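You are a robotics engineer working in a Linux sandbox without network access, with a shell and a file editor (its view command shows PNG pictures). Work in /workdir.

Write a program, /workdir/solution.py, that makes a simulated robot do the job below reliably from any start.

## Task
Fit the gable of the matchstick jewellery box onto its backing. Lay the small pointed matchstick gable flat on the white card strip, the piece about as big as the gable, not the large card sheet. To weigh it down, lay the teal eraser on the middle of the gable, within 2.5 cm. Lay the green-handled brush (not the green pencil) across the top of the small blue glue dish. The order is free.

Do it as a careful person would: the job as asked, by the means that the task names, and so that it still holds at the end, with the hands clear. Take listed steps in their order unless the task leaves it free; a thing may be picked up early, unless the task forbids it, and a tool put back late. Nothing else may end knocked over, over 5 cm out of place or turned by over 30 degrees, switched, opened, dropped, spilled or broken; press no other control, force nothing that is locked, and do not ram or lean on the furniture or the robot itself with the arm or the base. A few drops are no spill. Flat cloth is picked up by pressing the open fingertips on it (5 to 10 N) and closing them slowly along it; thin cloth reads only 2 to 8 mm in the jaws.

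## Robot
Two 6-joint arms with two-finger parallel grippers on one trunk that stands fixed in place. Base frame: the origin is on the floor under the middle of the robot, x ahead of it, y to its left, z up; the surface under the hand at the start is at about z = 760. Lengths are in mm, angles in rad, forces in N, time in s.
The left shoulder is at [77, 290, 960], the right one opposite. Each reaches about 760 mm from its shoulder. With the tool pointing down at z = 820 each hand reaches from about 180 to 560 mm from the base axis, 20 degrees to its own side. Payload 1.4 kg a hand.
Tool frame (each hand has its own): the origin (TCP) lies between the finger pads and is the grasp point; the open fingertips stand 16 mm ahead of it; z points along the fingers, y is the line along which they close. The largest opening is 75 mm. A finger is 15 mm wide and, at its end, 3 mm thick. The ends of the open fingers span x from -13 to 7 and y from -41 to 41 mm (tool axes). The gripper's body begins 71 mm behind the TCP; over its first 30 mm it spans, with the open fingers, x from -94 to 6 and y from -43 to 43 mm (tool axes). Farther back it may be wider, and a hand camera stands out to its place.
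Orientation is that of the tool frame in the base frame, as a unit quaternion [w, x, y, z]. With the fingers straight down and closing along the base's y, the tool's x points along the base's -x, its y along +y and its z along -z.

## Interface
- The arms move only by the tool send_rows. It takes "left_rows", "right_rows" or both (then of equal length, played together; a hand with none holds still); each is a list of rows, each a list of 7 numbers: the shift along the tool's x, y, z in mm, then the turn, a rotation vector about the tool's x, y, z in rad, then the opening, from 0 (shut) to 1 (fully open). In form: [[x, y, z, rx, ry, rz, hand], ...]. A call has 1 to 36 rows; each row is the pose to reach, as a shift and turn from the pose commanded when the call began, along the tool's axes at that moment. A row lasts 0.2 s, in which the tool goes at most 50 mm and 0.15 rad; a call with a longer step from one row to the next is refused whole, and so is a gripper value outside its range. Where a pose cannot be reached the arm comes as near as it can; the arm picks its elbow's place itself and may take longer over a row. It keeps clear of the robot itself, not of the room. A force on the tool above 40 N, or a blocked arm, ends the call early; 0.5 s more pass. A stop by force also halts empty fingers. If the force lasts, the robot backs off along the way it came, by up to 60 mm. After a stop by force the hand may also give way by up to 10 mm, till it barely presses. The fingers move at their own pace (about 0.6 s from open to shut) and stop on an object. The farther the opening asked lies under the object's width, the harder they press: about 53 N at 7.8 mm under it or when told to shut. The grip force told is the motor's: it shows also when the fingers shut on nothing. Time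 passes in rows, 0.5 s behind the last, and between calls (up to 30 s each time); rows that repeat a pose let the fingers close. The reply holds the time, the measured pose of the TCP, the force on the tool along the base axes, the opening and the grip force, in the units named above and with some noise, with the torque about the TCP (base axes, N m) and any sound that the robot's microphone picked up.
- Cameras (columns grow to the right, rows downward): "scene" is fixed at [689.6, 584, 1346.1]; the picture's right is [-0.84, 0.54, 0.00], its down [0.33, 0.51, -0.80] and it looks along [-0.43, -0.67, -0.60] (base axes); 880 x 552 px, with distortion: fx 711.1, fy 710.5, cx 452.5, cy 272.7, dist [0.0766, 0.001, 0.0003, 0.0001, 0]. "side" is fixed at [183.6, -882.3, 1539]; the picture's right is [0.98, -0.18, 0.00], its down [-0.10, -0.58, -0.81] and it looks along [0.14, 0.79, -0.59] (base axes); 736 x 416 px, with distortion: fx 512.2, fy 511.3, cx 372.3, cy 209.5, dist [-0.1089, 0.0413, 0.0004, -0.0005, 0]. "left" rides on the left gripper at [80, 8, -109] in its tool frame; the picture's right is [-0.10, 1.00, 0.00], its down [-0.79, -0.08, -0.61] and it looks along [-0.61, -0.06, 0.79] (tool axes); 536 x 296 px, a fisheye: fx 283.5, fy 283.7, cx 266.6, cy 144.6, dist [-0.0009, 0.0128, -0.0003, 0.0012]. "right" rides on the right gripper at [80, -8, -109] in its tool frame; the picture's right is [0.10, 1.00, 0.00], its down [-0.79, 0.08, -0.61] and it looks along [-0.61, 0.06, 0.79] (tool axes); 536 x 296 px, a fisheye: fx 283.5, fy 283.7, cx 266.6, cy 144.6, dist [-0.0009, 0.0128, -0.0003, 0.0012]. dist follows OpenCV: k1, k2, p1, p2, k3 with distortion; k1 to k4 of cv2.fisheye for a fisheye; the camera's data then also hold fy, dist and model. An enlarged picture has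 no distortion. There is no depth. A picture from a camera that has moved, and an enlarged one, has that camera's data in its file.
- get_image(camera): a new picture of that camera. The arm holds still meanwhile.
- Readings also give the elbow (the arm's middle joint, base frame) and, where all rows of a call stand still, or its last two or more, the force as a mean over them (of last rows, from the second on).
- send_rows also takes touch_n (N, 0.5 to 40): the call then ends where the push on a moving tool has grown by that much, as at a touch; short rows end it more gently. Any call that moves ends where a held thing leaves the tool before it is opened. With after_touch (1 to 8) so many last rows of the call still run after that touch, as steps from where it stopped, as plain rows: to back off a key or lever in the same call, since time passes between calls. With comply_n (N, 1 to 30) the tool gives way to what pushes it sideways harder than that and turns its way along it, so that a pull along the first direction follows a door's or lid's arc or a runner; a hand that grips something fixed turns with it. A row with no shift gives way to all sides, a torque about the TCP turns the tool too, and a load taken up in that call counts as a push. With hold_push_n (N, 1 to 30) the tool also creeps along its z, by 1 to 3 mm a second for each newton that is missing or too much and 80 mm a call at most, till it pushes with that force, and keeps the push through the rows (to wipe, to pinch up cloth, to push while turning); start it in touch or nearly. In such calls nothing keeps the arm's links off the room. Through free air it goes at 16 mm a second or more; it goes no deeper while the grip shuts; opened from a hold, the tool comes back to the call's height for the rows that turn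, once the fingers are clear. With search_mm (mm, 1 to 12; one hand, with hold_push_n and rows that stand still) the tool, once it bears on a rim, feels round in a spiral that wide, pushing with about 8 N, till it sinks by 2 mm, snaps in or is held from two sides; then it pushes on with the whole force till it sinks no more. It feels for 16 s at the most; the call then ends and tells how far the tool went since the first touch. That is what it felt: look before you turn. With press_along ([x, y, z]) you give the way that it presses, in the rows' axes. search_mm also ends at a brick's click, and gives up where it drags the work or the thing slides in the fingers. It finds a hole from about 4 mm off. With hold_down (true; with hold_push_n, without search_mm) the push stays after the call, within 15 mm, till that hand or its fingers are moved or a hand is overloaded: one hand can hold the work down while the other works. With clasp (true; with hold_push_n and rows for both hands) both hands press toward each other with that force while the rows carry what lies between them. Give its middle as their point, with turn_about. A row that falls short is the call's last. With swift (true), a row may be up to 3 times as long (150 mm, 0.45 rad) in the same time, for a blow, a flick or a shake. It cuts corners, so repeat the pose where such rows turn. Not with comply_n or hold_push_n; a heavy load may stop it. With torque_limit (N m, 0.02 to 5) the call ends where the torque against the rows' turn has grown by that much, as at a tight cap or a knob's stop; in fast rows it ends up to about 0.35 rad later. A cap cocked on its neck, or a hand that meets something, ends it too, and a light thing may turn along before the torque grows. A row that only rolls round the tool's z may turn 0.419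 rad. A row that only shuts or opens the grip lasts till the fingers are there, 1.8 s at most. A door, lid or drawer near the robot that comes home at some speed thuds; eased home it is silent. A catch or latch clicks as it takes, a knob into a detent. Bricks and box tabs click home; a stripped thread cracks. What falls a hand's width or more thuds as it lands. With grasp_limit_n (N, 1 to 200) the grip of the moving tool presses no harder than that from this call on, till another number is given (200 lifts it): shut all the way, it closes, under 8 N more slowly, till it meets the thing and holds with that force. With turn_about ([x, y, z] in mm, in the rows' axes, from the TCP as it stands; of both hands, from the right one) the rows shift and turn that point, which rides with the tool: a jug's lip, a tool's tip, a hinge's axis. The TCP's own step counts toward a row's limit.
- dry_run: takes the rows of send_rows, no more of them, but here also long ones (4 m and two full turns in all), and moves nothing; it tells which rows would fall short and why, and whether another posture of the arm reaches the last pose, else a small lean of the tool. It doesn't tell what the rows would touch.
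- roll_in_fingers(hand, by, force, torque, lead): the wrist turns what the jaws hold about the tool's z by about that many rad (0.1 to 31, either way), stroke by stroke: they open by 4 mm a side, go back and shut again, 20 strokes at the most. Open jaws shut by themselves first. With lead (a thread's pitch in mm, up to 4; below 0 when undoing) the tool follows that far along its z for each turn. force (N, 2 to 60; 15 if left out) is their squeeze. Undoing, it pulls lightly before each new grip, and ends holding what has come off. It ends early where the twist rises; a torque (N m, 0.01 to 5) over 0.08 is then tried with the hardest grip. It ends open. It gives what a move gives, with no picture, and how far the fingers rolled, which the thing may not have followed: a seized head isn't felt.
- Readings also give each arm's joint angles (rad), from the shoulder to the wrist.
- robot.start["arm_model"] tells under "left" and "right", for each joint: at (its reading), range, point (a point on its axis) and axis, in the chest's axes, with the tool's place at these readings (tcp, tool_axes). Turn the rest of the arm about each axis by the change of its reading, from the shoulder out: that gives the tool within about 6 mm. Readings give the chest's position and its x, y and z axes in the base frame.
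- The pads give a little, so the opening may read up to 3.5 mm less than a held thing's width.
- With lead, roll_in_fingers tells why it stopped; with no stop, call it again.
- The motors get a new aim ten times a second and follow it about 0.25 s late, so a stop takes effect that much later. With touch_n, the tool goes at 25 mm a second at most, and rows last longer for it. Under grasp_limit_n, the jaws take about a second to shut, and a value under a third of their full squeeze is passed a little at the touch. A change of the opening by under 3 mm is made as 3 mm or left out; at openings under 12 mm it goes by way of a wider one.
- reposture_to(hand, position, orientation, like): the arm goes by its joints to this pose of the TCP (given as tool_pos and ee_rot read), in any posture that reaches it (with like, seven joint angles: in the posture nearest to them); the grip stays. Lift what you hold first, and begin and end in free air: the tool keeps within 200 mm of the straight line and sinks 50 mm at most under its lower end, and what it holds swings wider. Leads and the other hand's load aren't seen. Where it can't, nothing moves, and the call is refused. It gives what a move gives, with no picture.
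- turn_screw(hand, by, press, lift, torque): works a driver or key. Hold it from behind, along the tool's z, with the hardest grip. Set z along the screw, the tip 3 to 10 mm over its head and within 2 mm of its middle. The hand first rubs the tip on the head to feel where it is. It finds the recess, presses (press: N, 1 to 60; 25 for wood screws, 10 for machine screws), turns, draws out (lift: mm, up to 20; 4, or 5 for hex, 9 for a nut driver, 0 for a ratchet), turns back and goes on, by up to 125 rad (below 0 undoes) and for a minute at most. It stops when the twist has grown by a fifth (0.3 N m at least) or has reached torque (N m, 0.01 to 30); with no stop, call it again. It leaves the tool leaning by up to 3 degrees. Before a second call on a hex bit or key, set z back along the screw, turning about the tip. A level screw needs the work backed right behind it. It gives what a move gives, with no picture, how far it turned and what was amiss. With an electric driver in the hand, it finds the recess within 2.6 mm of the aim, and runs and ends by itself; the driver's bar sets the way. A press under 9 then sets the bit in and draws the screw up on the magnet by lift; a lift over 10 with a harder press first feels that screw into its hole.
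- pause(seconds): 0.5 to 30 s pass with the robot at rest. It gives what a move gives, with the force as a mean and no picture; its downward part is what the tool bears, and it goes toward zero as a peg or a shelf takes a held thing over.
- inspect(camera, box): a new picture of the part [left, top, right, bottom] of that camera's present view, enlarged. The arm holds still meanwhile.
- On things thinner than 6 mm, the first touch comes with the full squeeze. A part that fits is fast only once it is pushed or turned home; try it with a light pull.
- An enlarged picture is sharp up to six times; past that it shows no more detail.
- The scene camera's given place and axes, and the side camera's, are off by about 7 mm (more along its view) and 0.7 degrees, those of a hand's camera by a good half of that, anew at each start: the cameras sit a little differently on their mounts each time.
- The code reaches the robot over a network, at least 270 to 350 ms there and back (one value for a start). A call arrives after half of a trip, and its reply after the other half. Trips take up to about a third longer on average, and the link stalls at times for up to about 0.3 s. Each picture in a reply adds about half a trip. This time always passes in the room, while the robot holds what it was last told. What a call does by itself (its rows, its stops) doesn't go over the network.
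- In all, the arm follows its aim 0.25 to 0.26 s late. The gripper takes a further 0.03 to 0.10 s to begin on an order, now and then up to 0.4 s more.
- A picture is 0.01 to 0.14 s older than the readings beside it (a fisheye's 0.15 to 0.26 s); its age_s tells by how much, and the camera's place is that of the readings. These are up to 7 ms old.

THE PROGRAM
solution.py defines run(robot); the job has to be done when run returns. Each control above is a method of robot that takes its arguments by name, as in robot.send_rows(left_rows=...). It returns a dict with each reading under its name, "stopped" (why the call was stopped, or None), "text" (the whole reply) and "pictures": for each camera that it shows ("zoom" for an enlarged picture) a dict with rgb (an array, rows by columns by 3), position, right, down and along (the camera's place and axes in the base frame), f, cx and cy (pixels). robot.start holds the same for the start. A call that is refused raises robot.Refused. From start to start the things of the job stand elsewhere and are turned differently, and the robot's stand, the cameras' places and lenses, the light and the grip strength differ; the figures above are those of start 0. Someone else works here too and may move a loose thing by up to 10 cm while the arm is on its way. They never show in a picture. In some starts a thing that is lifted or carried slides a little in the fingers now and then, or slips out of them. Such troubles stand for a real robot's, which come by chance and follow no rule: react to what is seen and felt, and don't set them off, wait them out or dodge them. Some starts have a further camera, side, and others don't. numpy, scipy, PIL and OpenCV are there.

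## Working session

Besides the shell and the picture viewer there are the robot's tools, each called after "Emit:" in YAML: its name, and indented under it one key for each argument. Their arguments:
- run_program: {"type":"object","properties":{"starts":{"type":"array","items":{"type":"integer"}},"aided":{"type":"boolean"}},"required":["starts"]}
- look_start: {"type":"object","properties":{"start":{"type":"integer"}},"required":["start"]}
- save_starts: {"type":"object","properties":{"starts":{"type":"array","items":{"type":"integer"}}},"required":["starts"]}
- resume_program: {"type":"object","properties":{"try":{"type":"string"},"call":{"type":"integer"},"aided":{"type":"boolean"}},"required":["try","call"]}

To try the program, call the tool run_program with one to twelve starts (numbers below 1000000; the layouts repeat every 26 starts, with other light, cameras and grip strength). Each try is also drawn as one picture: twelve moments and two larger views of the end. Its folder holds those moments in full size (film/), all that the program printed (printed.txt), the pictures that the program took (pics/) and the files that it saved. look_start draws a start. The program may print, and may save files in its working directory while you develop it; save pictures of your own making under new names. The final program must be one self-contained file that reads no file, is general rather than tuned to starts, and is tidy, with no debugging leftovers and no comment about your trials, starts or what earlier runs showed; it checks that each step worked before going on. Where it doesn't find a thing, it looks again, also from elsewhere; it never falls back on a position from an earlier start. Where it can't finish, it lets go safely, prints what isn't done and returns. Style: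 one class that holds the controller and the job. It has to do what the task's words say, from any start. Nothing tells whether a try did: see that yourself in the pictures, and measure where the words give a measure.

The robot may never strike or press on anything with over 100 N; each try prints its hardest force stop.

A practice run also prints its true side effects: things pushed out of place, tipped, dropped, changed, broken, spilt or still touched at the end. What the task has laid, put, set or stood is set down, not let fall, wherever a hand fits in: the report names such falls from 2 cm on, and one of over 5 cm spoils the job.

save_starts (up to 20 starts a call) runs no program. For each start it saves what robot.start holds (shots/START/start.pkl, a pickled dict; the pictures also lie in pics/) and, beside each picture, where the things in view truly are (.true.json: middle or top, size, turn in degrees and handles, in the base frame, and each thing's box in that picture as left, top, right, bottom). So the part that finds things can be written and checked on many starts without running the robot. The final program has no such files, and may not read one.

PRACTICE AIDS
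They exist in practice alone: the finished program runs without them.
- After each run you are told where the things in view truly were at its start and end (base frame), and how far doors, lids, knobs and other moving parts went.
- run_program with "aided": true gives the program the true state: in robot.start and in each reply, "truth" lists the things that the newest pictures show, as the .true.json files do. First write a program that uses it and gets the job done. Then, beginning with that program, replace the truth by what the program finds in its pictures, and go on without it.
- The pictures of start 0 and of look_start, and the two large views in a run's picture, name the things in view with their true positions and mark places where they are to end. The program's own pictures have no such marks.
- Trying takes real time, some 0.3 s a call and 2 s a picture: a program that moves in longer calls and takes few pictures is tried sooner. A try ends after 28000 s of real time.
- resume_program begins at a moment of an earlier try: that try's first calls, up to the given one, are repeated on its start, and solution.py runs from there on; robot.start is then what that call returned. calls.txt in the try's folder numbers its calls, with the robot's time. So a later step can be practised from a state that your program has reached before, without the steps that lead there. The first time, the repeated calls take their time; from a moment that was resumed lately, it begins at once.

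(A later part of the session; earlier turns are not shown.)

```bash
cd /workdir/dev; cat ctl.py; cat dbg.py; cat build.sh sm.sh pv.py
```

```text
def attitude(angles):
    """Tool axes for yaw, pitch (fingers leaning ahead) and roll in degrees; all zero points straight down."""
    yaw, pitch, roll = angles
    return Rotation.from_euler('ZYX', [yaw, -pitch, roll], degrees=True).as_matrix() @ DOWN


def wrap(angle, period=360):
    return (angle + period / 2) % period - period / 2


def shifted(place, offset):
    """The place (x, y, yaw) that lies at offset (along, across, turn) in the axes of place."""
    return np.asarray(place, float) + spin(place[2]) @ offset


def relative(place, other):
    """The offset that shifts place to other."""
    offset = spin(place[2]).T @ (np.asarray(other) - place)
    return np.r_[offset[:2], wrap(offset[2])]


HANDS = ('left', 'right')
OTHER = {'left': 'right', 'right': 'left'}
DOWN = np.diag([-1.0, 1, -1])
TIP = np.array([0.5, 0, 16])  # middle between the fingertips' ends, in the tool frame
JOINTS = [0, 1, 3, 4, 5, 6]
OPEN = 75
HOVER = TABLE + 65
PARKED = {hand: np.array([300, y, TABLE + 175, 0, 0, 0]) for hand, y in zip(HANDS, (340, -340))}
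WORK_AREA = ([440, 0], [270, 400])
GOES_ON = {'brush': 'dish', 'gable': 'card', 'eraser': 'gable'}
HEIGHT = {'card': 0.3, 'gable': 3.2, 'eraser': 12, 'brush': 8, 'dish': 27}
# at: where the tool may grip (along, across, turn), with the opening to come down with and a cost;
# shut, release: openings asked; widths: read when it is held; above: fingertips over what it lies on;
# lean: cost of a degree of pitch.
GRIPS = {
    'gable': dict(at=[((5.8, 0.9, 90), 64, 0), ((-0.5, -10.6, 140), 75, 25), ((0.1, 12.1, 41), 75, 25)],
                  shut=40, release=75, widths=(44, 64), force=12, above=0, lean=2),
    'eraser': dict(at=[((0, 0, 0), 42, 0)], shut=0, release=52, widths=(8, 26), force=15, above=4.5, lean=0.7),
    'brush': dict(at=[((along, 0, 0), 28, abs(along - 4)) for along in (4, -14, 26)],
                  shut=0, release=34, widths=(5.5, 11), force=20, above=0, lean=0.3),
}
PITCHES = (0, 10, -10, 20, -20, 30)
VIEW_AHEAD = 16
LEANING_BRUSH = 18  # height of its middle with one end on the dish and one on the table
LIMIT = {'brush': 20, 'gable': 12, 'eraser': 16}
FOUND = {'gable': 0.72, 'card': 0.8, 'eraser': 0.55, 'brush': 0.47, 'dish': 0.55}
FOUND_NEARBY = {'gable': 0.45, 'card': 0.6, 'eraser': 0.4, 'brush': 0.5, 'dish': 0.45}


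class Job:
    """Poses are arrays [x, y, z, yaw, pitch, roll] of the fingertips; places are [x, y, yaw] of things."""

    def __init__(self, robot):
        self.robot = robot
        self.state = robot.start
        self.model = robot.start['arm_model']
        self.opening = dict.fromkeys(HANDS, OPEN)
        self.tilt = {hand: np.zeros(3) for hand in HANDS}
        self.sag = dict.fromkeys(HANDS, 0.0)
        self.mount = {}
        self.levelled = set()
        self.places = {}
        self.moves = 0

    # Arms

    def bearing(self, hand, point):
        axis = self.model[hand]['point'][0]
        return np.degrees(np.arctan2(point[1] - axis[1], point[0] - axis[0]))

    def skew(self, hand, point):
        """The turn from the tool's axes as they are read to the true ones."""
        return Rotation.from_rotvec(spin(self.bearing(hand, point)) @ self.tilt[hand]).as_matrix()

    def reading(self, hand):
        w, x, y, z = self.state[hand + '_ee_rot']
        return np.array(self.state[hand + '_tool_pos']), Rotation.from_quat([x, y, z, w]).as_matrix()

    def tool(self, hand):
        """Best knowledge of where the TCP and the tool's axes truly are."""
        tcp, axes = self.reading(hand)
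        return tcp + [0, 0, self.sag[hand]], self.skew(hand, tcp) @ axes

    def pose(self, hand):
        tcp, axes = self.tool(hand)
        angles = Rotation.from_matrix(axes @ DOWN).as_euler('ZYX', degrees=True) * [1, -1, 1]
        return self.unwound(hand, np.r_[tcp + axes @ TIP, angles])

    def unwound(self, hand, pose):
        """The same pose with its yaw within half a turn of the arm's bearing, as the wrist turns."""
        bearing = self.bearing(hand, pose)
        return np.r_[pose[:3], bearing + wrap(pose[3] - bearing), pose[4:]]

    def reading_at(self, hand, pose):
        axes = attitude(pose[3:])
        tcp = pose[:3] - axes @ TIP - [0, 0, self.sag[hand]]
        return tcp, self.skew(hand, tcp).T @ axes

    def margin(self, hand, pose):
        """How far (rad) the joints stay from their stops in a pose; negative where it is out of reach."""
        arm = self.model[hand]
        tcp, axes = self.reading_at(hand, pose)
        limits = np.array(arm['range'])[JOINTS]
        sense, bearing = np.sign(arm['axis'][0][2]), self.bearing(hand, pose)
        angles = np.array([sense * np.radians(bearing), 0.8, 1.3, 1.04, 1.57,
                           sense * np.radians(wrap(bearing - pose[3]))])
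        for _ in range(14):
            turn, shift = np.eye(3), np.array(self.robot.start['chest position'])
            hinges, points = [], []
            for joint, angle in zip(JOINTS, angles):
                hinge, point = np.array(arm['axis'][joint]), np.array(arm['point'][joint])
                hinges.append(turn @ hinge)
                points.append(turn @ point + shift)
                step = cv2.Rodrigues(hinge * (angle - arm['at'][joint]))[0]
                shift, turn = shift + turn @ (point - step @ point), turn @ step
            reached = turn @ arm['tcp'] + shift
            error = np.r_[(tcp - reached) / 200, cv2.Rodrigues(axes @ arm['tool_axes'] @ turn.T)[0].ravel()]
            if np.linalg.norm(error) < 3e-3:
                return min(*(angles - limits[:, 0]), *(limits[:, 1] - angles), (angles[2] - 0.25) / 3)
            jacobian = np.c_[np.cross(hinges, reached - points) / 200, hinges].T
            change = np.linalg.solve(jacobian.T @ jacobian + 1e-4 * np.eye(6), jacobian.T @ error)
            angles += change * min(1, 0.4 / abs(change).max())
        return -1.0

    def move(self, hand, goal, pace=30, hold=1, **options):
        """One straight move at pace mm a row. It also makes up for the lag that the readings show."""
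        start = self.pose(hand)
        way = self.unwound(hand, goal) - start
        count = int(max(np.linalg.norm(way[:3]), 4.5 * np.linalg.norm(way[3:])) / pace) + 1
        if count > 12:
            reply = self.move(hand, start + way * 10 / count, pace * 1.01, 0, **options)
            return reply if reply['stopped'] else self.move(hand, goal, pace, hold, **options)
        steps = self.steps(hand, np.linspace(start, start + way, count + 1)[1:])
        return self.send(hand, steps + steps[-1:] * hold, **options)

    def steps(self, hand, poses):
        """Poses as shifts and turns of the tool from where it is."""
        tcp, axes = self.reading(hand)
        return [[*axes.T @ (to - tcp), *Rotation.from_matrix(axes.T @ turned).as_rotvec()]
                for to, turned in (self.reading_at(hand, pose) for pose in poses)]

    def rows(self, hand, steps):
        return {hand + '_rows': [[*map(float, step), self.opening[hand] / OPEN] for step in steps]}

    def send(self, hand, steps, **options):
        self.state = self.robot.send_rows(**self.rows(hand, steps), **options)
        return self.state

    def reaches(self, hand, poses):
        """Whether the arm can go through these poses without meeting the robot itself."""
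        self.park(OTHER[hand])
        corners = [self.pose(hand), *(self.unwound(hand, pose) for pose in poses)]
        way = np.concatenate([np.linspace(a, b, 5)[1:] for a, b in zip(corners, corners[1:])])
        reply = self.robot.dry_run(**self.rows(hand, self.steps(hand, way)))
        if 'fall short' in reply['text']: self.note('DRY', reply['text'][:150])
        return 'fall short' not in reply['text']

    def settle(self, hand, goal, within=1.5, pace=30):
        """Move until the soft joints have truly brought the hand to the goal."""
        for _ in range(6):
            self.move(hand, goal, pace)
            miss = self.unwound(hand, goal) - self.pose(hand)
            if np.linalg.norm(miss[:3]) < within and np.all(abs(miss[3:]) < within * np.array([1, 0.5, 0.25])):
                break
        return miss

    def park(self, hand):
        if np.linalg.norm(self.pose(hand)[:3] - PARKED[hand][:3]) > 30:
            self.rise(hand)
            self.move(hand, PARKED[hand])

    # Cameras

    def picture(self, camera, box=None):
        """A new picture, or an enlarged part; that of a hand's camera is given its true place."""
        if box is None:
            pic = self.robot.get_image(camera=camera)['pictures'][camera]
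        else:
            pic = self.robot.inspect(camera=camera, box=[int(edge) for edge in box])['pictures']['zoom']
        if camera not in self.mount:
            return pic
        (read_tcp, read_axes), (tcp, axes) = self.reading(camera), self.tool(camera)
        shift, turn = self.mount[camera]
        true = {name: axes @ turn @ read_axes.T @ pic[name] for name in ('right', 'down', 'along')}
        return dict(pic, position=tcp + axes @ (read_axes.T @ (pic['position'] - read_tcp) + shift), **true)

    def calibrate(self, hand):
        """Find how the camera truly sits on the hand from where it shows the open fingertips.

        They are what stays dark in pictures over different parts of the table.
        """
        brightest = 0
        for pose in np.linspace(self.pose(hand), PARKED[hand], 4):
            self.move(hand, pose)
            pic = self.picture(hand, [170, 50, 370, 180])
            brightest = np.maximum(brightest, pic['rgb'].max(2))
        tcp, axes = self.reading(hand)
        lens = {name: axes.T @ pic[name] for name in ('right', 'down', 'along')}
        lens = dict(pic, position=axes.T @ (pic['position'] - tcp), **lens)
        ends = np.array([[5.5, side * (OPEN / 2 + 1.8), 14.9] for side in (-1, 1)])
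        expected = project(lens, ends)
        scale = np.linalg.norm(expected[1] - expected[0]) / np.linalg.norm(ends[1] - ends[0])
        tips = np.array([fingertip(brightest, pixel, scale) for pixel in expected])
        sight = ends.mean(0) - lens['position']

        def mount(error):
            return error[:3], Rotation.from_rotvec(sight / np.linalg.norm(sight) * error[3] / 100).as_matrix()

        def misfit(error):
            shift, turn = mount(error)
            return (project(lens, (ends - lens['position'] - shift) @ turn + lens['position']) - tips).ravel()

        self.mount[hand] = mount(least_squares(misfit, np.zeros(4)).x)
        self.note('mount', hand, shift=self.mount[hand][0])

    def level(self, hand, pic):
        """Measure the gable, found in pic, closely. As it lies flat, it shows the hand's true lean and height."""
        place = self.places['gable']
        pixels = project(pic, ring(50, TABLE) + [*place[:2], 0])
        middle, half = pixels.mean(0), np.ptp(pixels, axis=0).max() / 2
        size = np.array(pic['rgb'].shape[1::-1])
        middle = np.clip(middle, half, size - half)
        position, axes, misfit, seen = fit_gable(self.picture(hand, [*middle - half, *middle + half]), place)
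        lean = np.cross(axes[:, 2], [0, 0, 1])
        self.note('level', hand, misfit=misfit, seen=seen, lean=np.degrees(lean[:2]), z=position[2] - TABLE - 1.6)
        if misfit > 0.17 or seen < 0.9 or np.linalg.norm(lean) > np.radians(10):
            return False
        tcp = self.tool(hand)[0]
        upright = Rotation.from_rotvec(lean).as_matrix()
        position, axes = tcp + upright @ (position - tcp), upright @ axes
        self.tilt[hand] += spin(self.bearing(hand, tcp)).T @ lean
        self.sag[hand] += TABLE + 1.6 - position[2]
        self.places['gable'] = np.r_[position[:2], np.degrees(np.arctan2(axes[1, 0], axes[0, 0]))]
        self.levelled.add(hand)
        return True

    def spot(self, pic, name, span, steady=False):
        """Look for a thing within span of its last place and note where it is.

        With steady it is taken to be turned much as it was, and a small part of it in view will do.
        """
        last = self.places[name]
        place, score = locate(pic, name, last, span, last[2] if steady else None, self.support(name),
                              0.1 if steady else 0.5)
        self.note('spot', name, span, score=score, by=relative(last, place))
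        found = score > (FOUND_NEARBY if steady else FOUND)[name]
        if found:
            self.places[name] = place
        return found

    def distance(self, name, other):
        return np.linalg.norm(self.places[name][:2] - self.places[other][:2])

    def fixed_views(self):
        return (self.picture(camera) for camera in ('scene', 'side') if camera in self.robot.start['pictures'])

    def all_views(self):
        """Pictures of the work area, from the fixed cameras first and then from both hands."""
        for hand in HANDS:
            self.park(hand)
        yield from self.fixed_views()
        for hand, side in zip(HANDS, (1, -1)):
            self.opening[hand] = OPEN
            for x, y, pitch in ((360, 150, 0), (440, 150, 25), (250, 150, 0), (380, 20, 10)):
                self.move(hand, np.array([x, side * y, TABLE + 130, 0, pitch, 0]))
                yield self.picture(hand)
            self.park(hand)

    def find(self, names, views, not_at=None):
        """Search the whole work area for things; not_at is a place where a close look showed none."""
        missing = list(names)
        for pic in views:
            for name in list(missing):
                place, score = locate(pic, name, *WORK_AREA)
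                self.note('find', name, score=score, place=place)
                refuted = not_at is not None and np.linalg.norm(place[:2] - not_at[:2]) < 30
                if score > FOUND[name] and (pic.get('model') == 'fisheye' or not refuted):
                    self.places[name] = place
                    missing.remove(name)
            if not missing:
                break
        return missing

    def find_again(self, name):
        if self.find([name], self.all_views(), self.places.get(name)):
            raise RuntimeError(f'cannot see the {name}')

    def overlook(self, hand, name):
        """A picture of all of a thing, and of what lies on it, from as nearly above it as the arm reaches."""
        point, radius = self.places[name], 100 if name in ('brush', 'dish') else 67
        yaw = self.bearing(hand, point)
        for pitch, back in ((0, -50), (15, -17), (30, 16), (30, 66), (30, 136)):
            x, y, _ = shifted([*point[:2], yaw], [-radius - back, 0, 0])
            pose = np.array([x, y, TABLE + 1.5 * radius - 20, yaw, pitch, 0])
            if self.margin(hand, pose) > 0.1:
                break
        self.hover(hand, pose)
        return self.picture(hand)

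    # Planning

    def clearance(self, points, names):
        """Least distance from points to these things, seen from above."""
        shapes = [outline(name, self.places[name]).astype(np.float32) for name in names if name in self.places]
        return min((-cv2.pointPolygonTest(shape, (float(x), float(y)), True)
< truncated lines 309-465 >
..."Raise the hand by small steps until it has truly risen by about that height."""
        goal = self.pose(hand)[2] + height
        for _ in range(12):
            if self.pose(hand)[2] > goal - 0.7:
                break
            self.send(hand, [[*self.tool(hand)[1].T @ [0, 0, 2.5], 0, 0, 0]] * 2)

    def fingers(self, hand, opening, **options):
        self.opening[hand] = opening
        self.send(hand, [[0] * 6] * 6, **options)

    def check_held(self, hand, name):
        low, high = GRIPS[name]['widths']
        if not low < self.state[hand + '_opening'] < high:
            raise RuntimeError(f'the {name} is not in the fingers')

    def approach(self, name, aside):
        """Look down on a thing and see it there; plan anew for as long as it is found somewhere else."""
        for _ in range(6):
            plan = self.choose(name, aside)
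            self.note('plan', name, plan['hand'], **{k: v for k, v in plan.items() if k != 'hand'})
            hand, planned = plan['hand'], self.places[name]
            for _ in range(2):
                if hand not in self.levelled and name != 'gable' and 'gable' in self.places:
                    pic = self.overlook(hand, 'gable')
                    if self.spot(pic, 'gable', 130):
                        self.level(hand, pic)
            pic = self.overlook(hand, name)
            if not self.spot(pic, name, 130):
                self.find_again(name)
                continue
            change = relative(planned, self.places[name])
            if np.linalg.norm(change[:2]) > 20 or abs(change[2]) > 10:
                continue
            if name == 'gable' and not self.level(hand, pic):
                self.find_again(name)
            elif self.reaches(hand, [self.grip_pose(plan, self.places[name], z) for z in (HOVER, TABLE - 5)]):
                return plan
        raise RuntimeError(f'cannot get over the {name}')

    def pick(self, name, plan):
        """Come down on a thing in stages, looking at each, and grip it."""
        hand, kind, support = plan['hand'], GRIPS[name], self.support(name)
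        self.hover(hand, self.grip_pose(plan, self.places[name], HOVER))
        self.opening[hand] = plan['opening']
        self.settle(hand, self.grip_pose(plan, self.places[name], support + 30), 3)
        pic = self.picture(hand)
        if not self.spot(pic, name, 25, steady=True):
            raise RuntimeError(f'the {name} is no longer under the hand')
        if name == 'gable':
            self.level(hand, pic)
        for _ in range(3):
            aimed = self.places[name]
            self.settle(hand, self.grip_pose(plan, aimed, support + HEIGHT[name] + 10))
            if not self.spot(self.picture(hand), name, 15, steady=True):
                raise RuntimeError(f'the {name} is no longer under the hand')
            change = relative(aimed, self.places[name])
            if np.linalg.norm(change[:2]) < 3.5 and abs(change[2]) < 3.5:
                break
        sunk = self.bear(hand, self.grip_pose(plan, self.places[name], TABLE))
        self.ease(hand, kind['above'])
        self.fingers(hand, kind['shut'], grasp_limit_n=kind['force'])
        self.note('grip', opening=self.state[hand + '_opening'], sunk=sunk, z=self.pose(hand)[2] - support)
        self.check_held(hand, name)
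        self.sag[hand] += sunk - 1

    def carry_height(self, name, plan, goal, top):
        """As low as clears everything on the way."""
        hand = plan['hand']
        begin, end = self.pose(hand), self.unwound(hand, self.grip_pose(plan, goal, top))
        path = [self.held_place(plan, pose) for pose in np.linspace(begin, end, 12)]
        points = np.concatenate([outline(name, place) for place in path])
        tops = [self.top(other) for other in self.places if other != name and self.clearance(points, [other]) < 35]
        return max([TABLE + 12, top, *tops]) + 12

    @staticmethod
    def held_place(plan, pose):
        """Where the held thing is when the hand is at a pose."""
        grip = Job.grip_pose(plan, np.zeros(3), 0)[[0, 1, 3]]
        return shifted(pose[[0, 1, 3]], relative(grip, np.zeros(3)))

    def carry(self, name, plan, goal, top, ahead=False):
        """Lift the held thing and bring it over a goal, or to the viewpoint of it; gives its height."""
        hand, above = plan['hand'], GRIPS[name]['above']
        height = self.carry_height(name, plan, goal, top)
        end = self.grip_pose(plan, goal, height + above)
        pose = self.pose(hand)
        if pose[2] < end[2] - 4:
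            self.settle(hand, np.r_[pose[:2], end[2], pose[3:]], 4, pace=10)
            self.check_held(hand, name)
        self.settle(hand, self.viewpoint(end) if ahead else end, 3, pace=15)
        self.check_held(hand, name)
        return height

    def see_held(self, pic, name, plan):
        """Note how the thing now sits in the fingers and mask it in the picture."""
        pose = self.pose(plan['hand'])
        level = self.grip_pose(plan, np.zeros(3), GRIPS[name]['above'])[2]
        place, support = self.held_place(plan, pose), pose[2] - level
        if name == 'brush':
            self.note('held', name, end=handle_end(pic, place, support))
        else:
            seen, score = locate(pic, name, place, 15, place[2], support, unseen=0.1)
            self.note('held', name, score=score, by=relative(place, seen))
            if score > FOUND_NEARBY[name]:
                plan['grip'] = relative(seen, shifted(place, plan['grip']))
                place = seen
        hide(pic, name, place, support)

    def deliver(self, name, plan):
        """Bring the held thing just over what it goes on, wherever that is now; False if that can't be done."""
        hand, under = plan['hand'], GOES_ON[name]
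        lowered = 0
        for _ in range(8):
            self.carry(name, plan, plan['goal'], plan['top'], ahead=True)
            expected = self.places[under]
            pic = self.picture(hand)
            self.see_held(pic, name, plan)
            near = self.spot(pic, under, 25, steady=True)
            if not near and not self.spot(pic, under, 130) and self.find([under], self.fixed_views(), expected):
                return False
            if not self.ready_for(name):
                return False
            here = self.held_place(plan, self.pose(hand))
            goals = [(cost + 0.2 * abs(wrap(goal[2] - here[2])), goal, top) for cost, goal, top in self.goals(name)
                     if self.delivery_margin(plan, here, goal, top) > 0.02]
            if not goals:
                return False
            _, plan['goal'], plan['top'] = min(goals, key=lambda goal: goal[0])
            if near and np.linalg.norm(self.places[under][:2] - expected[:2]) < 6:
                self.lower(name, plan)
                expected, lowered = self.places[under], lowered + 1
                pic = self.picture(hand)
                self.see_held(pic, name, plan)
                still = self.spot(pic, under, 15, steady=True)
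                if lowered > 2 or still and np.linalg.norm(self.places[under][:2] - expected[:2]) < 7:
                    return True
        return False

    def lower(self, name, plan):
        self.carry(name, plan, plan['goal'], plan['top'])
        self.settle(plan['hand'], self.grip_pose(plan, plan['goal'], plan['top'] + GRIPS[name]['above'] + 10), 2, 10)
        self.check_held(plan['hand'], name)

    def set_down(self, name, plan):
        """Lower the held thing onto its goal and let go, unless it is not felt to rest at that height."""
        hand, kind = plan['hand'], GRIPS[name]
        sunk = self.bear(hand, self.grip_pose(plan, plan['goal'], plan['top'] + kind['above']), depth=14)
        if abs(sunk) > 14:
            return False
        if name == 'gable':
            self.sag[hand] += np.clip(sunk - 1, -5, 5)
            self.ease(hand, 2)
        self.note('release', sunk=sunk, at=self.pose(hand)[:3] - self.grip_pose(plan, plan['goal'], plan['top'])[:3])
        self.fingers(hand, kind['release'])
        self.places[name] = plan['goal']
        self.rise(hand)
        return True

    def transfer(self, name, aside=False):
        """Move a thing onto its goal or, if asked or if that is out of one arm's reach, to a spare place.

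        Where the goal is not found under the hand, the thing is laid back where it came from.
        """
        plan = self.approach(name, aside)
        origin = dict(goal=self.places[name], top=TABLE)
        self.pick(name, plan)
        self.moves += 1
        if not plan['final']:
            self.lower(name, plan)
        if (not plan['final'] or self.deliver(name, plan)) and self.set_down(name, plan):
            return
        plan.update(origin)
        self.lower(name, plan)
        if not self.set_down(name, plan):
            raise RuntimeError(f'the {name} does not rest where it came from')
        self.find([GOES_ON[name]], self.all_views())

    def let_go(self):
        """Set down whatever a hand still holds, open and draw back."""
        for hand in HANDS:
            if self.opening[hand] < OPEN:
                if self.state[hand + '_opening'] > self.opening[hand] + 2.5:
                    self.bear(hand, self.pose(hand), depth=45)
                self.fingers(hand, min(OPEN, self.state[hand + '_opening'] + 22))
            self.rise(hand)
            self.opening[hand] = OPEN

    # The job

    def ready_for(self, name):
        """The eraser has to wait while the gable is off the card."""
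        return name != 'eraser' or 'card' in self.places and self.distance('gable', 'card') < 45

    def lies_right(self, name):
        """Look from above whether a thing lies on its goal."""
        under = GOES_ON[name]
        if self.gap(name, under) > 0:
            return False
        hand = min(HANDS, key=lambda hand: np.linalg.norm(self.places[under][:2] - PARKED[hand][:2]))
        pic = self.overlook(hand, under)
        covered = name == 'gable' and 'eraser' in self.places and self.gap('eraser', 'gable') < 15
        if covered and self.spot(pic, 'eraser', 45):
            hide(pic, 'eraser', self.places['eraser'], self.support('eraser'))
        if not (name != 'brush' and self.spot(pic, name, 45, steady=True) or self.spot(pic, name, 130)):
            return False
        hide(pic, name, self.places[name], self.support(name))
        if not self.spot(pic, under, 45, steady=True) and not self.spot(pic, under, 130):
            if self.find([under], self.fixed_views() if covered else self.all_views()):
                return under == 'card'
        self.note('check', name, offset=relative(self.places[under], self.places[name]))
        return self.distance(name, under) < LIMIT[name]

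    def in_the_way(self, name):
        """What has to go to a spare place before a thing can be laid on its goal, if anything."""
        if name == 'brush' and self.gap('brush', 'dish') < -8:
            return 'brush'
        if name == 'gable' and 'eraser' in self.places:
            room = max(self.clearance(outline(name, goal), ['eraser']) for _, goal, _ in self.goals(name))
            if room < 2 or self.gap('gable', 'eraser') < 0:
                return 'eraser'
        return None

    def ensure(self, name):
        """Lay a thing on its goal unless it is seen to lie there; tells whether it does in the end."""
        for tries_left in range(7, -1, -1):
            try:
                for needed in (name, GOES_ON[name]):
                    if needed not in self.places:
                        self.find_again(needed)
                if not self.ready_for(name):
                    return False
                if self.lies_right(name):
                    return True
                if tries_left and self.in_the_way(name):
                    self.transfer(self.in_the_way(name), aside=True)
                if tries_left:
                    self.transfer(name)
            except (RuntimeError, self.robot.Refused) as trouble:
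                print(f'{name}: {trouble}')
                self.let_go()
                self.find([name], self.all_views())
        return False

    def run(self):
        for hand in HANDS:
            self.calibrate(hand)
        self.find(SHAPES, self.all_views())
        for _ in range(4):
            moves = self.moves
            done = {name: self.ensure(name) for name in GOES_ON}
            if self.moves == moves:
                break
        for hand in HANDS:
            self.park(hand)
        for name, under in GOES_ON.items():
            print(f'{"Done" if done[name] else "NOT done"}: the {name} on the {under}.')


import pickle,sys,io,traceback
np.set_printoptions(suppress=True,precision=1,linewidth=200)
class Dbg(Job):
    lines=[]; pics=[]; short=[]
    def note(s,*a,**k):
        t=' '.join([f"{s.state['clock']:.0f}",f'p{len(s.pics)-1}',*map(str,a),*[f'{n}={np.round(np.asarray(v,float),2)}' for n,v in k.items()]]); s.lines.append(t)
    def send(s,hand,rows,**o):
        r=super().send(hand,rows,**o)
        if r['stopped']: s.note('STOP',r['stopped'][:110])
        for k in r:
            if 'out of reach' in k: s.note('SHORT',hand,pose=s.pose(hand))
        if 'sound' in r: s.note('SOUND',r['sound'])
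        return r
    def settle(s,hand,goal,within=1.5,pace=30):
        m=super().settle(hand,goal,within,pace)
        if np.linalg.norm(m[:3])>within+1: s.note('UNSETTLED',miss=m)
        return m
    def move(s,hand,goal,pace=30,hold=1,**o):
        r=super().move(hand,goal,pace,hold,**o)
        if hold: s.short.append(f"{s.state['clock']:.0f} {hand[0]} z{goal[2]-TABLE:.0f} miss {s.pose(hand)-s.unwound(hand,goal)} F {np.array(s.state[hand+'_wrist_force'])} q {(np.array(s.state[hand+'_joint angles'])[JOINTS]*1000).astype(int)}")
        return r
    def picture(s,c,box=None):
        p=super().picture(c,box); s.pics.append({k:v for k,v in p.items() if k!='layers'}); return p
def run(robot):
    j=Dbg(robot)
    import builtins
    globals()['print']=lambda *a:(j.note('PRINT',*a),builtins.print(*a) if not str(a[0]).startswith('Done') else 0)
    try: j.run()
    except Exception: builtins.print(traceback.format_exc()[-500:])
    open('moves.txt','w').write('\n'.join(j.short)+'\n'); open('notes.txt','w').write('\n'.join(j.lines)+'\n'); pickle.dump(j.pics,open('pics.pkl','wb'))
cd /workdir/dev; cat vis.py ctl.py dbg.py > ../solution.py; python -m pyflakes ../solution.py 2>/dev/null; python -m py_compile ../solution.py
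for d in /workdir/runs/$1_start*; do echo "== $d"; grep "mount\|level\|plan\|check\|grip \|release\|STOP\|SHORT\|UNSET\|PRINT [^D]\|DRY\|SOUND" $d/notes.txt | sed 's/ top=.*cost/ cost/; s/ final=1.0//' | cut -c1-${2:-120} | head -${3:-30}; done
import sys,pickle,glob
from common import sheet
d=sorted(glob.glob(f'/workdir/runs/*{sys.argv[1]}'))[-1]; P=pickle.load(open(d+'/pics.pkl','rb')); I=[int(a) for a in sys.argv[2:]]
sheet([P[i]['rgb'] for i in I],3,536,labels=I)
```

```bash
cd /workdir/dev; sed -n 300,470p ctl.py
```

```text
        self.hover(hand, pose)
        return self.picture(hand)

    # Planning

    def clearance(self, points, names):
        """Least distance from points to these things, seen from above."""
        shapes = [outline(name, self.places[name]).astype(np.float32) for name in names if name in self.places]
        return min((-cv2.pointPolygonTest(shape, (float(x), float(y)), True)
                    for shape in shapes for x, y in points), default=1e3)

    def gap(self, name, other):
        """The gap between two things, seen from above; negative where they overlap."""
        return self.clearance(outline(name, self.places[name]), [other])

    def support(self, name):
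        """The height of what a thing lies on."""
        under = GOES_ON.get(name)
        if under and self.clearance([self.places[name][:2]], [under]) < 0:
            return self.top(under)
        leaning = name == 'brush' and self.gap('brush', 'dish') < -8
        return TABLE + (LEANING_BRUSH if leaning else 0)

    def top(self, name):
        return self.support(name) + HEIGHT[name]

    def goals(self, name):
        """Places where a thing would lie right, each with a cost, and the height it would lie at."""
        under = GOES_ON[name]
        place, top = self.places[under], self.top(under)
        if name == 'brush':
            goals = [np.r_[place[:2], yaw] for yaw in range(0, 360, 15)]
            gaps = [self.clearance(outline(name, goal), ['card', 'gable', 'eraser']) for goal in goals]
            return [(0.4 * max(0, 90 - gap), goal, top) for goal, gap in zip(goals, gaps)]
        if name == 'eraser':
            return [(0.4 * abs(wrap(turn - 90, 180)), shifted(place, [0, 0, turn]), top)
                    for turn in range(0, 360, 30)]
        goals = [(abs(along), shifted(shifted(place, [along, 0, turn]), [2, 0, 0]))
                 for along in (0, 3, -3, 6, -6) for turn in (90, -90)]
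        return [(cost + 4 * max(0, 7 - self.clearance(outline(name, goal), ['eraser'])), goal, top)
                for cost, goal in goals]

    def spare_places(self, name):
        """Free places on the table in the reach of both arms."""
        others = [other for other in SHAPES if other != name]
        places = [np.array(place, float)
                  for place in product((350, 400), range(-120, 241, 60), range(0, 360, 45))]
        return [(0.1 * abs(place[1] + 20), place, TABLE) for place in places
                if 310 < outline(name, place)[:, 0].min() and outline(name, place)[:, 0].max() < 480
                and self.clearance(outline(name, place), others) > 30]

    @staticmethod
    def grip_pose(plan, place, z):
        """Pose with the lowest corner of the fingers at height z, at the planned grip of a thing in that place."""
        pitch = np.radians(plan['pitch'])
        x, y, yaw = shifted(shifted(place, plan['grip']), [5 * np.sin(pitch) * 1.5, 0, 0])
        return np.array([x, y, z + 6 * abs(np.sin(pitch)), yaw, plan['pitch'], 0])

    def least_margin(self, hand, poses):
        least = 1.0
        for pose in poses:
            least = min(least, self.margin(hand, pose))
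            if least < 0.03:
                break
        return least

    def delivery_margin(self, plan, start, goal, top):
        """Least joint margin in carrying a thing from start to goal and setting it down there."""
        hand = plan['hand']
        begin, end = (self.unwound(hand, self.grip_pose(plan, place, top + 20)) for place in (start, goal))
        return self.least_margin(hand, [self.viewpoint(end), np.r_[end[:2], top + 45, end[3:]],
                                        *np.linspace(begin, end, 5)[1:-1]])

    @staticmethod
    def viewpoint(pose):
        """A little ahead of a pose: from there the camera sees past a held thing onto its goal."""
        return np.r_[shifted(pose[[0, 1, 3]], [VIEW_AHEAD, 0, 0])[:2], pose[2:]]

    def grips(self, name, start):
        """The ways to grip a thing, the best first."""
        kind = GRIPS[name]
        others = [other for other in SHAPES if other not in (name, 'card') and HEIGHT[other] > kind['above']]
        plans = []
        for hand, (at, opening, cost), flip, pitch in product(HANDS, kind['at'], (0, 180), PITCHES):
            grip = np.add(at, [0, 0, flip])
            fingers = [shifted(shifted(start, grip), [x, side * (opening / 2 + 2), 0])[:2]
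                       for x in (-6, 0, 12) for side in (1, -1)]
            cost += abs(pitch) * kind['lean'] + 8 * max(0, 5 - self.clearance(fingers, others))
            if self.clearance(fingers, ['dish']) > 4:
                plans.append(dict(hand=hand, grip=grip, opening=opening, pitch=pitch, cost=cost))
        return sorted(plans, key=lambda plan: plan['cost'])

    def plan(self, name, start, goals):
        """The best hand, grip, lean and goal for moving a thing, or None if no arm reaches."""
        best = dict(cost=np.inf)
        for plan in self.grips(name, start):
            if plan['cost'] >= best['cost']:
                break
            hand, found = plan['hand'], best
            low, high = (self.unwound(hand, self.grip_pose(plan, start, z)) for z in (TABLE - 8, HOVER))
            pick_margin = self.least_margin(hand, [high, low])
            for goal_cost, goal, top in sorted(goals, key=lambda goal: goal[0]):
                turn = self.unwound(hand, self.grip_pose(plan, goal, top))[3] - low[3]
                cost = plan['cost'] + goal_cost + 0.03 * abs(turn)
                if pick_margin < 0.03 or cost >= found['cost']:
                    continue
                margin = min(pick_margin + 0.05, self.delivery_margin(plan, start, goal, top))
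                cost += 120 * max(0, 0.25 - margin)
                if margin > 0.03 and cost < found['cost']:
                    found = dict(plan, goal=goal, top=top, cost=cost)
            if found is not best and self.reaches(hand, [high, low, self.grip_pose(plan, found['goal'], found['top'])]):
                best = found
        return best if 'goal' in best else None

    def choose(self, name, aside):
        """A plan that lays a thing on its goal, or first on a spare place from where that is in reach."""
        start = self.places[name]
        if aside:
            plan = self.plan(name, start, self.spare_places(name))
        else:
            plan = self.plan(name, start, self.goals(name))
            if plan:
                return dict(plan, final=True)
            spare = self.spare_places(name)
            while plan := self.plan(name, start, spare):
                if self.plan(name, plan['goal'], self.goals(name)):
                    break
                spare = [place for place in spare if place[1] is not plan['goal']]
        if plan is None:
            raise RuntimeError(f'no arm can move the {name} to its place')
        return dict(plan, final=False)

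    # Handling

    def hover(self, hand, pose):
        """Bring the empty hand to a pose above the things, with the other one out of the way."""
        self.park(OTHER[hand])
        self.rise(hand)
        self.opening[hand] = OPEN
        self.settle(hand, pose, 5)

    def rise(self, hand):
        pose = self.pose(hand)
        if pose[2] < HOVER - 15:
            self.settle(hand, np.r_[pose[:2], HOVER, pose[3:]], 12)

    def bear(self, hand, pose, depth=20):
        """Lower the hand to a pose and on, by about depth at most, until it bears on something.

        Gives how far under the pose that was. The push is taken back, so that opening drags nothing.
        """
        self.move(hand, pose, pace=3, touch_n=15)
        down = self.tool(hand)[1].T @ [0, 0, -1]
        for push in range(5):
            before = self.pose(hand)[2]
            drift = self.tool(hand)[1].T @ [*(self.pose(hand) - pose)[:2], 0]
            self.send(hand, [[*-drift, 0, 0, 0]] * 4, hold_push_n=4, press_along=down.tolist())
            sunk = pose[2] - self.pose(hand)[2]
            self.note('bear', before=before - pose[2], now=(self.pose(hand) - self.unwound(hand, pose))[:4], force=self.state[hand + '_wrist_force'][2])
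            if sunk > depth or push and before - self.pose(hand)[2] < 1:
                break
        self.send(hand, [[*-4 * down, 0, 0, 0]] * 2)
        return sunk

    def ease(self, hand, height):
        """Raise the hand by small steps until it has truly risen by about that height."""
        goal = self.pose(hand)[2] + height
        for _ in range(12):
            if self.pose(hand)[2] > goal - 0.7:
                break
            self.send(hand, [[*self.tool(hand)[1].T @ [0, 0, 2.5], 0, 0, 0]] * 2)
```

```bash
cd /workdir/runs; ls | tail -12; grep -v "find\|spot" 017_start68/notes.txt | cut -c1-200; ls 017_start68 017_start68/film; cat 017_start68/printed.txt
```

```text
016_start53
016_start58
016_start68
016_start70
016_start71
016_start72
017_start68
017_start70
017_start72
017_start73
017_start74
017_start76
7 p3 mount left shift=[ 2.5  2.6 -3. ]
16 p7 mount right shift=[ 2.8  6.7 -2.8]
16 p8 plan brush right grip=[  4.   0. 180.] opening=28.0 pitch=30.0 cost=9.21 goal=[547. -96. 195.] top=787.0 final=1.0
25 p10 level right misfit=0.12 seen=1.0 lean=[-0.7 -2.1] z=2.03
46 p13 bear before=5.32 now=[ 0.3  0.6 -4.5 -0.1] force=4.7
48 p13 bear before=-4.47 now=[ 0.1  0.8 -4.6  0.1] force=8.4
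52 p13 grip opening=6.7 sunk=4.58 z=-1.42
61 p14 held brush end=42.0
65 p15 held brush end=43.0
70 p15 bear before=5.75 now=[ 2.5  1.6  2.  -0.3] force=0.8
71 p15 bear before=1.96 now=[ 4.2  2.2 -1.1 -0.3] force=4.3
73 p15 bear before=-1.09 now=[ 6.6  3.3 -1.6 -0.4] force=4.8
74 p15 release sunk=1.56 at=[ 6.7  3.1 -1.4]
81 p16 check brush offset=[  0.6  10.1 -88. ]
85 p16 plan gable left grip=[ 5.8  0.9 90. ] opening=64.0 pitch=0.0 cost=1.01 goal=[403.2 142.  -83. ] top=760.3 final=1.0
90 p18 level left misfit=0.09 seen=1.0 lean=[2.5 1.6] z=3.43
96 p20 level left misfit=0.1 seen=1.0 lean=[0.2 0.1] z=0.67
105 p21 bear before=0.4 now=[-0.1 -0.3 -0.   0. ] force=6.2
107 p21 bear before=-0.0 now=[-0.2 -0.4 -0.2  0. ] force=6.2
111 p21 grip opening=49.6 sunk=0.2 z=-0.4
119 p22 held gable score=0.89 by=[-1.   0.1  1. ]
128 p23 held gable score=0.9 by=[ 1.  -0.1 -1. ]
132 p23 bear before=3.9 now=[-1.8  0.1 -3.   0.1] force=5.4
134 p23 bear before=-3.0 now=[-1.8  0.  -3.4  0.1] force=6.5
143 p23 release sunk=3.4 at=[-3.9  1.3  1. ]
150 p24 check gable offset=[ -2.8   0.3 -90. ]
150 p24 plan eraser left grip=[  0.   0. 180.] opening=42.0 pitch=0.0 cost=2.52 goal=[394.2 141.  187. ] top=763.5 final=1.0
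172 p27 bear before=3.6 now=[ 0.3 -0.3  0.   0.1] force=5.8
173 p27 bear before=0.0 now=[ 0.3 -0.  -0.2  0.1] force=7.7
187 p27 grip opening=21.3 sunk=0.2 z=6.0
193 p27 STOP stopped in row 6 (left hand): the held thing left the tool; the commanded pose is now the measured one
199 p27 PRINT eraser: the eraser is not in the fingers
206 p28 plan eraser left grip=[  0.   0. 180.] opening=42.0 pitch=0.0 cost=2.31 goal=[394.2 141.  187. ] top=763.5 final=1.0
226 p31 bear before=2.7 now=[ 0.2  0.  -1.4  0.2] force=4.6
228 p31 bear before=-1.4 now=[ 0.2  0.2 -1.7  0.2] force=5.8
242 p31 grip opening=11.2 sunk=1.7 z=4.51
251 p32 held eraser score=0.49 by=[1.7 1.3 2. ]
260 p33 held eraser score=0.48 by=[ -0.6  -0.9 -15. ]
270 p33 bear before=1.5 now=[-1.5 -0.2  1.2 -0.1] force=5.3
272 p33 bear before=1.2 now=[-1.2 -0.1  1.1 -0.1] force=6.5
273 p33 release sunk=-1.11 at=[-1.1 -0.1  6.1]
279 p34 check eraser offset=[ -1.    2.7 -89. ]
286 p35 check brush offset=[ -3.6  10.  -64. ]
299 p39 check eraser offset=[ -1.4   3.3 -87. ]
302 p39 PRINT Done: the brush on the dish.
302 p39 PRINT Done: the gable on the card.
302 p39 PRINT Done: the eraser on the gable.
017_start68:
calls.txt
film
film.png
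moves.txt
notes.txt
pics
pics.pkl
printed.txt
solution.py

017_start68/film:
00_0s.png
01_16s.png
02_40s.png
03_58s.png
04_85s.png
05_103s.png
06_130s.png
07_154s.png
08_193s.png
09_218s.png
10_272s.png
11_302s.png
eraser: the eraser is not in the fingers
```

```bash
cd /workdir/dev; grep "spot\|find" ../runs/017_start68/notes.txt | sed -n 20,50p | cut -c1-120; python pv.py 017_start68 26 27 28 29 30 31 32 33 34
```

```text
150 p24 spot card 45 score=0.75 by=[-0.1 -0.5  1. ]
155 p25 spot eraser 130 score=0.87 by=[-5.1 -4.9 -1. ]
163 p26 spot eraser 25 score=0.83 by=[-0.  3.  0.]
167 p27 spot eraser 15 score=0.82 by=[0. 0. 1.]
206 p28 find eraser score=0.86 place=[416. 285. 264.]
209 p29 spot eraser 130 score=0.76 by=[ -5.   -0.5 -10. ]
218 p30 spot eraser 25 score=0.58 by=[-7.1 -0.5 -1. ]
221 p31 spot eraser 15 score=0.64 by=[ 0.  0. -1.]
251 p32 spot gable 25 score=0.8 by=[0. 0. 0.]
260 p33 spot gable 15 score=0.66 by=[-1.6 -0.8 -1. ]
279 p34 spot eraser 45 score=0.7 by=[1.7 1.3 5. ]
279 p34 spot gable 45 score=0.6 by=[ 4.2 -3.5  5. ]
286 p35 spot brush 130 score=0.74 by=[ 0.7 -1.2  0. ]
286 p35 spot dish 45 score=0.73 by=[ -1.3  -1.3 -24. ]
294 p36 spot eraser 45 score=0.66 by=[0.8 3.9 4. ]
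294 p36 spot gable 45 score=0.69 by=[-0.3 -1.5 -1. ]
294 p36 spot card 45 score=0.37 by=[-40.6  38.2  12. ]
294 p36 spot card 130 score=0.27 by=[-38.  -46.7 135. ]
294 p37 find card score=0.51 place=[ 535. -326.  176.]
294 p38 find card score=0.49 place=[ 221. -100.   87.]
299 p39 spot eraser 45 score=0.7 by=[-1.2 -4.3 -2. ]
299 p39 spot gable 45 score=0.57 by=[0.2 1.  1. ]
```

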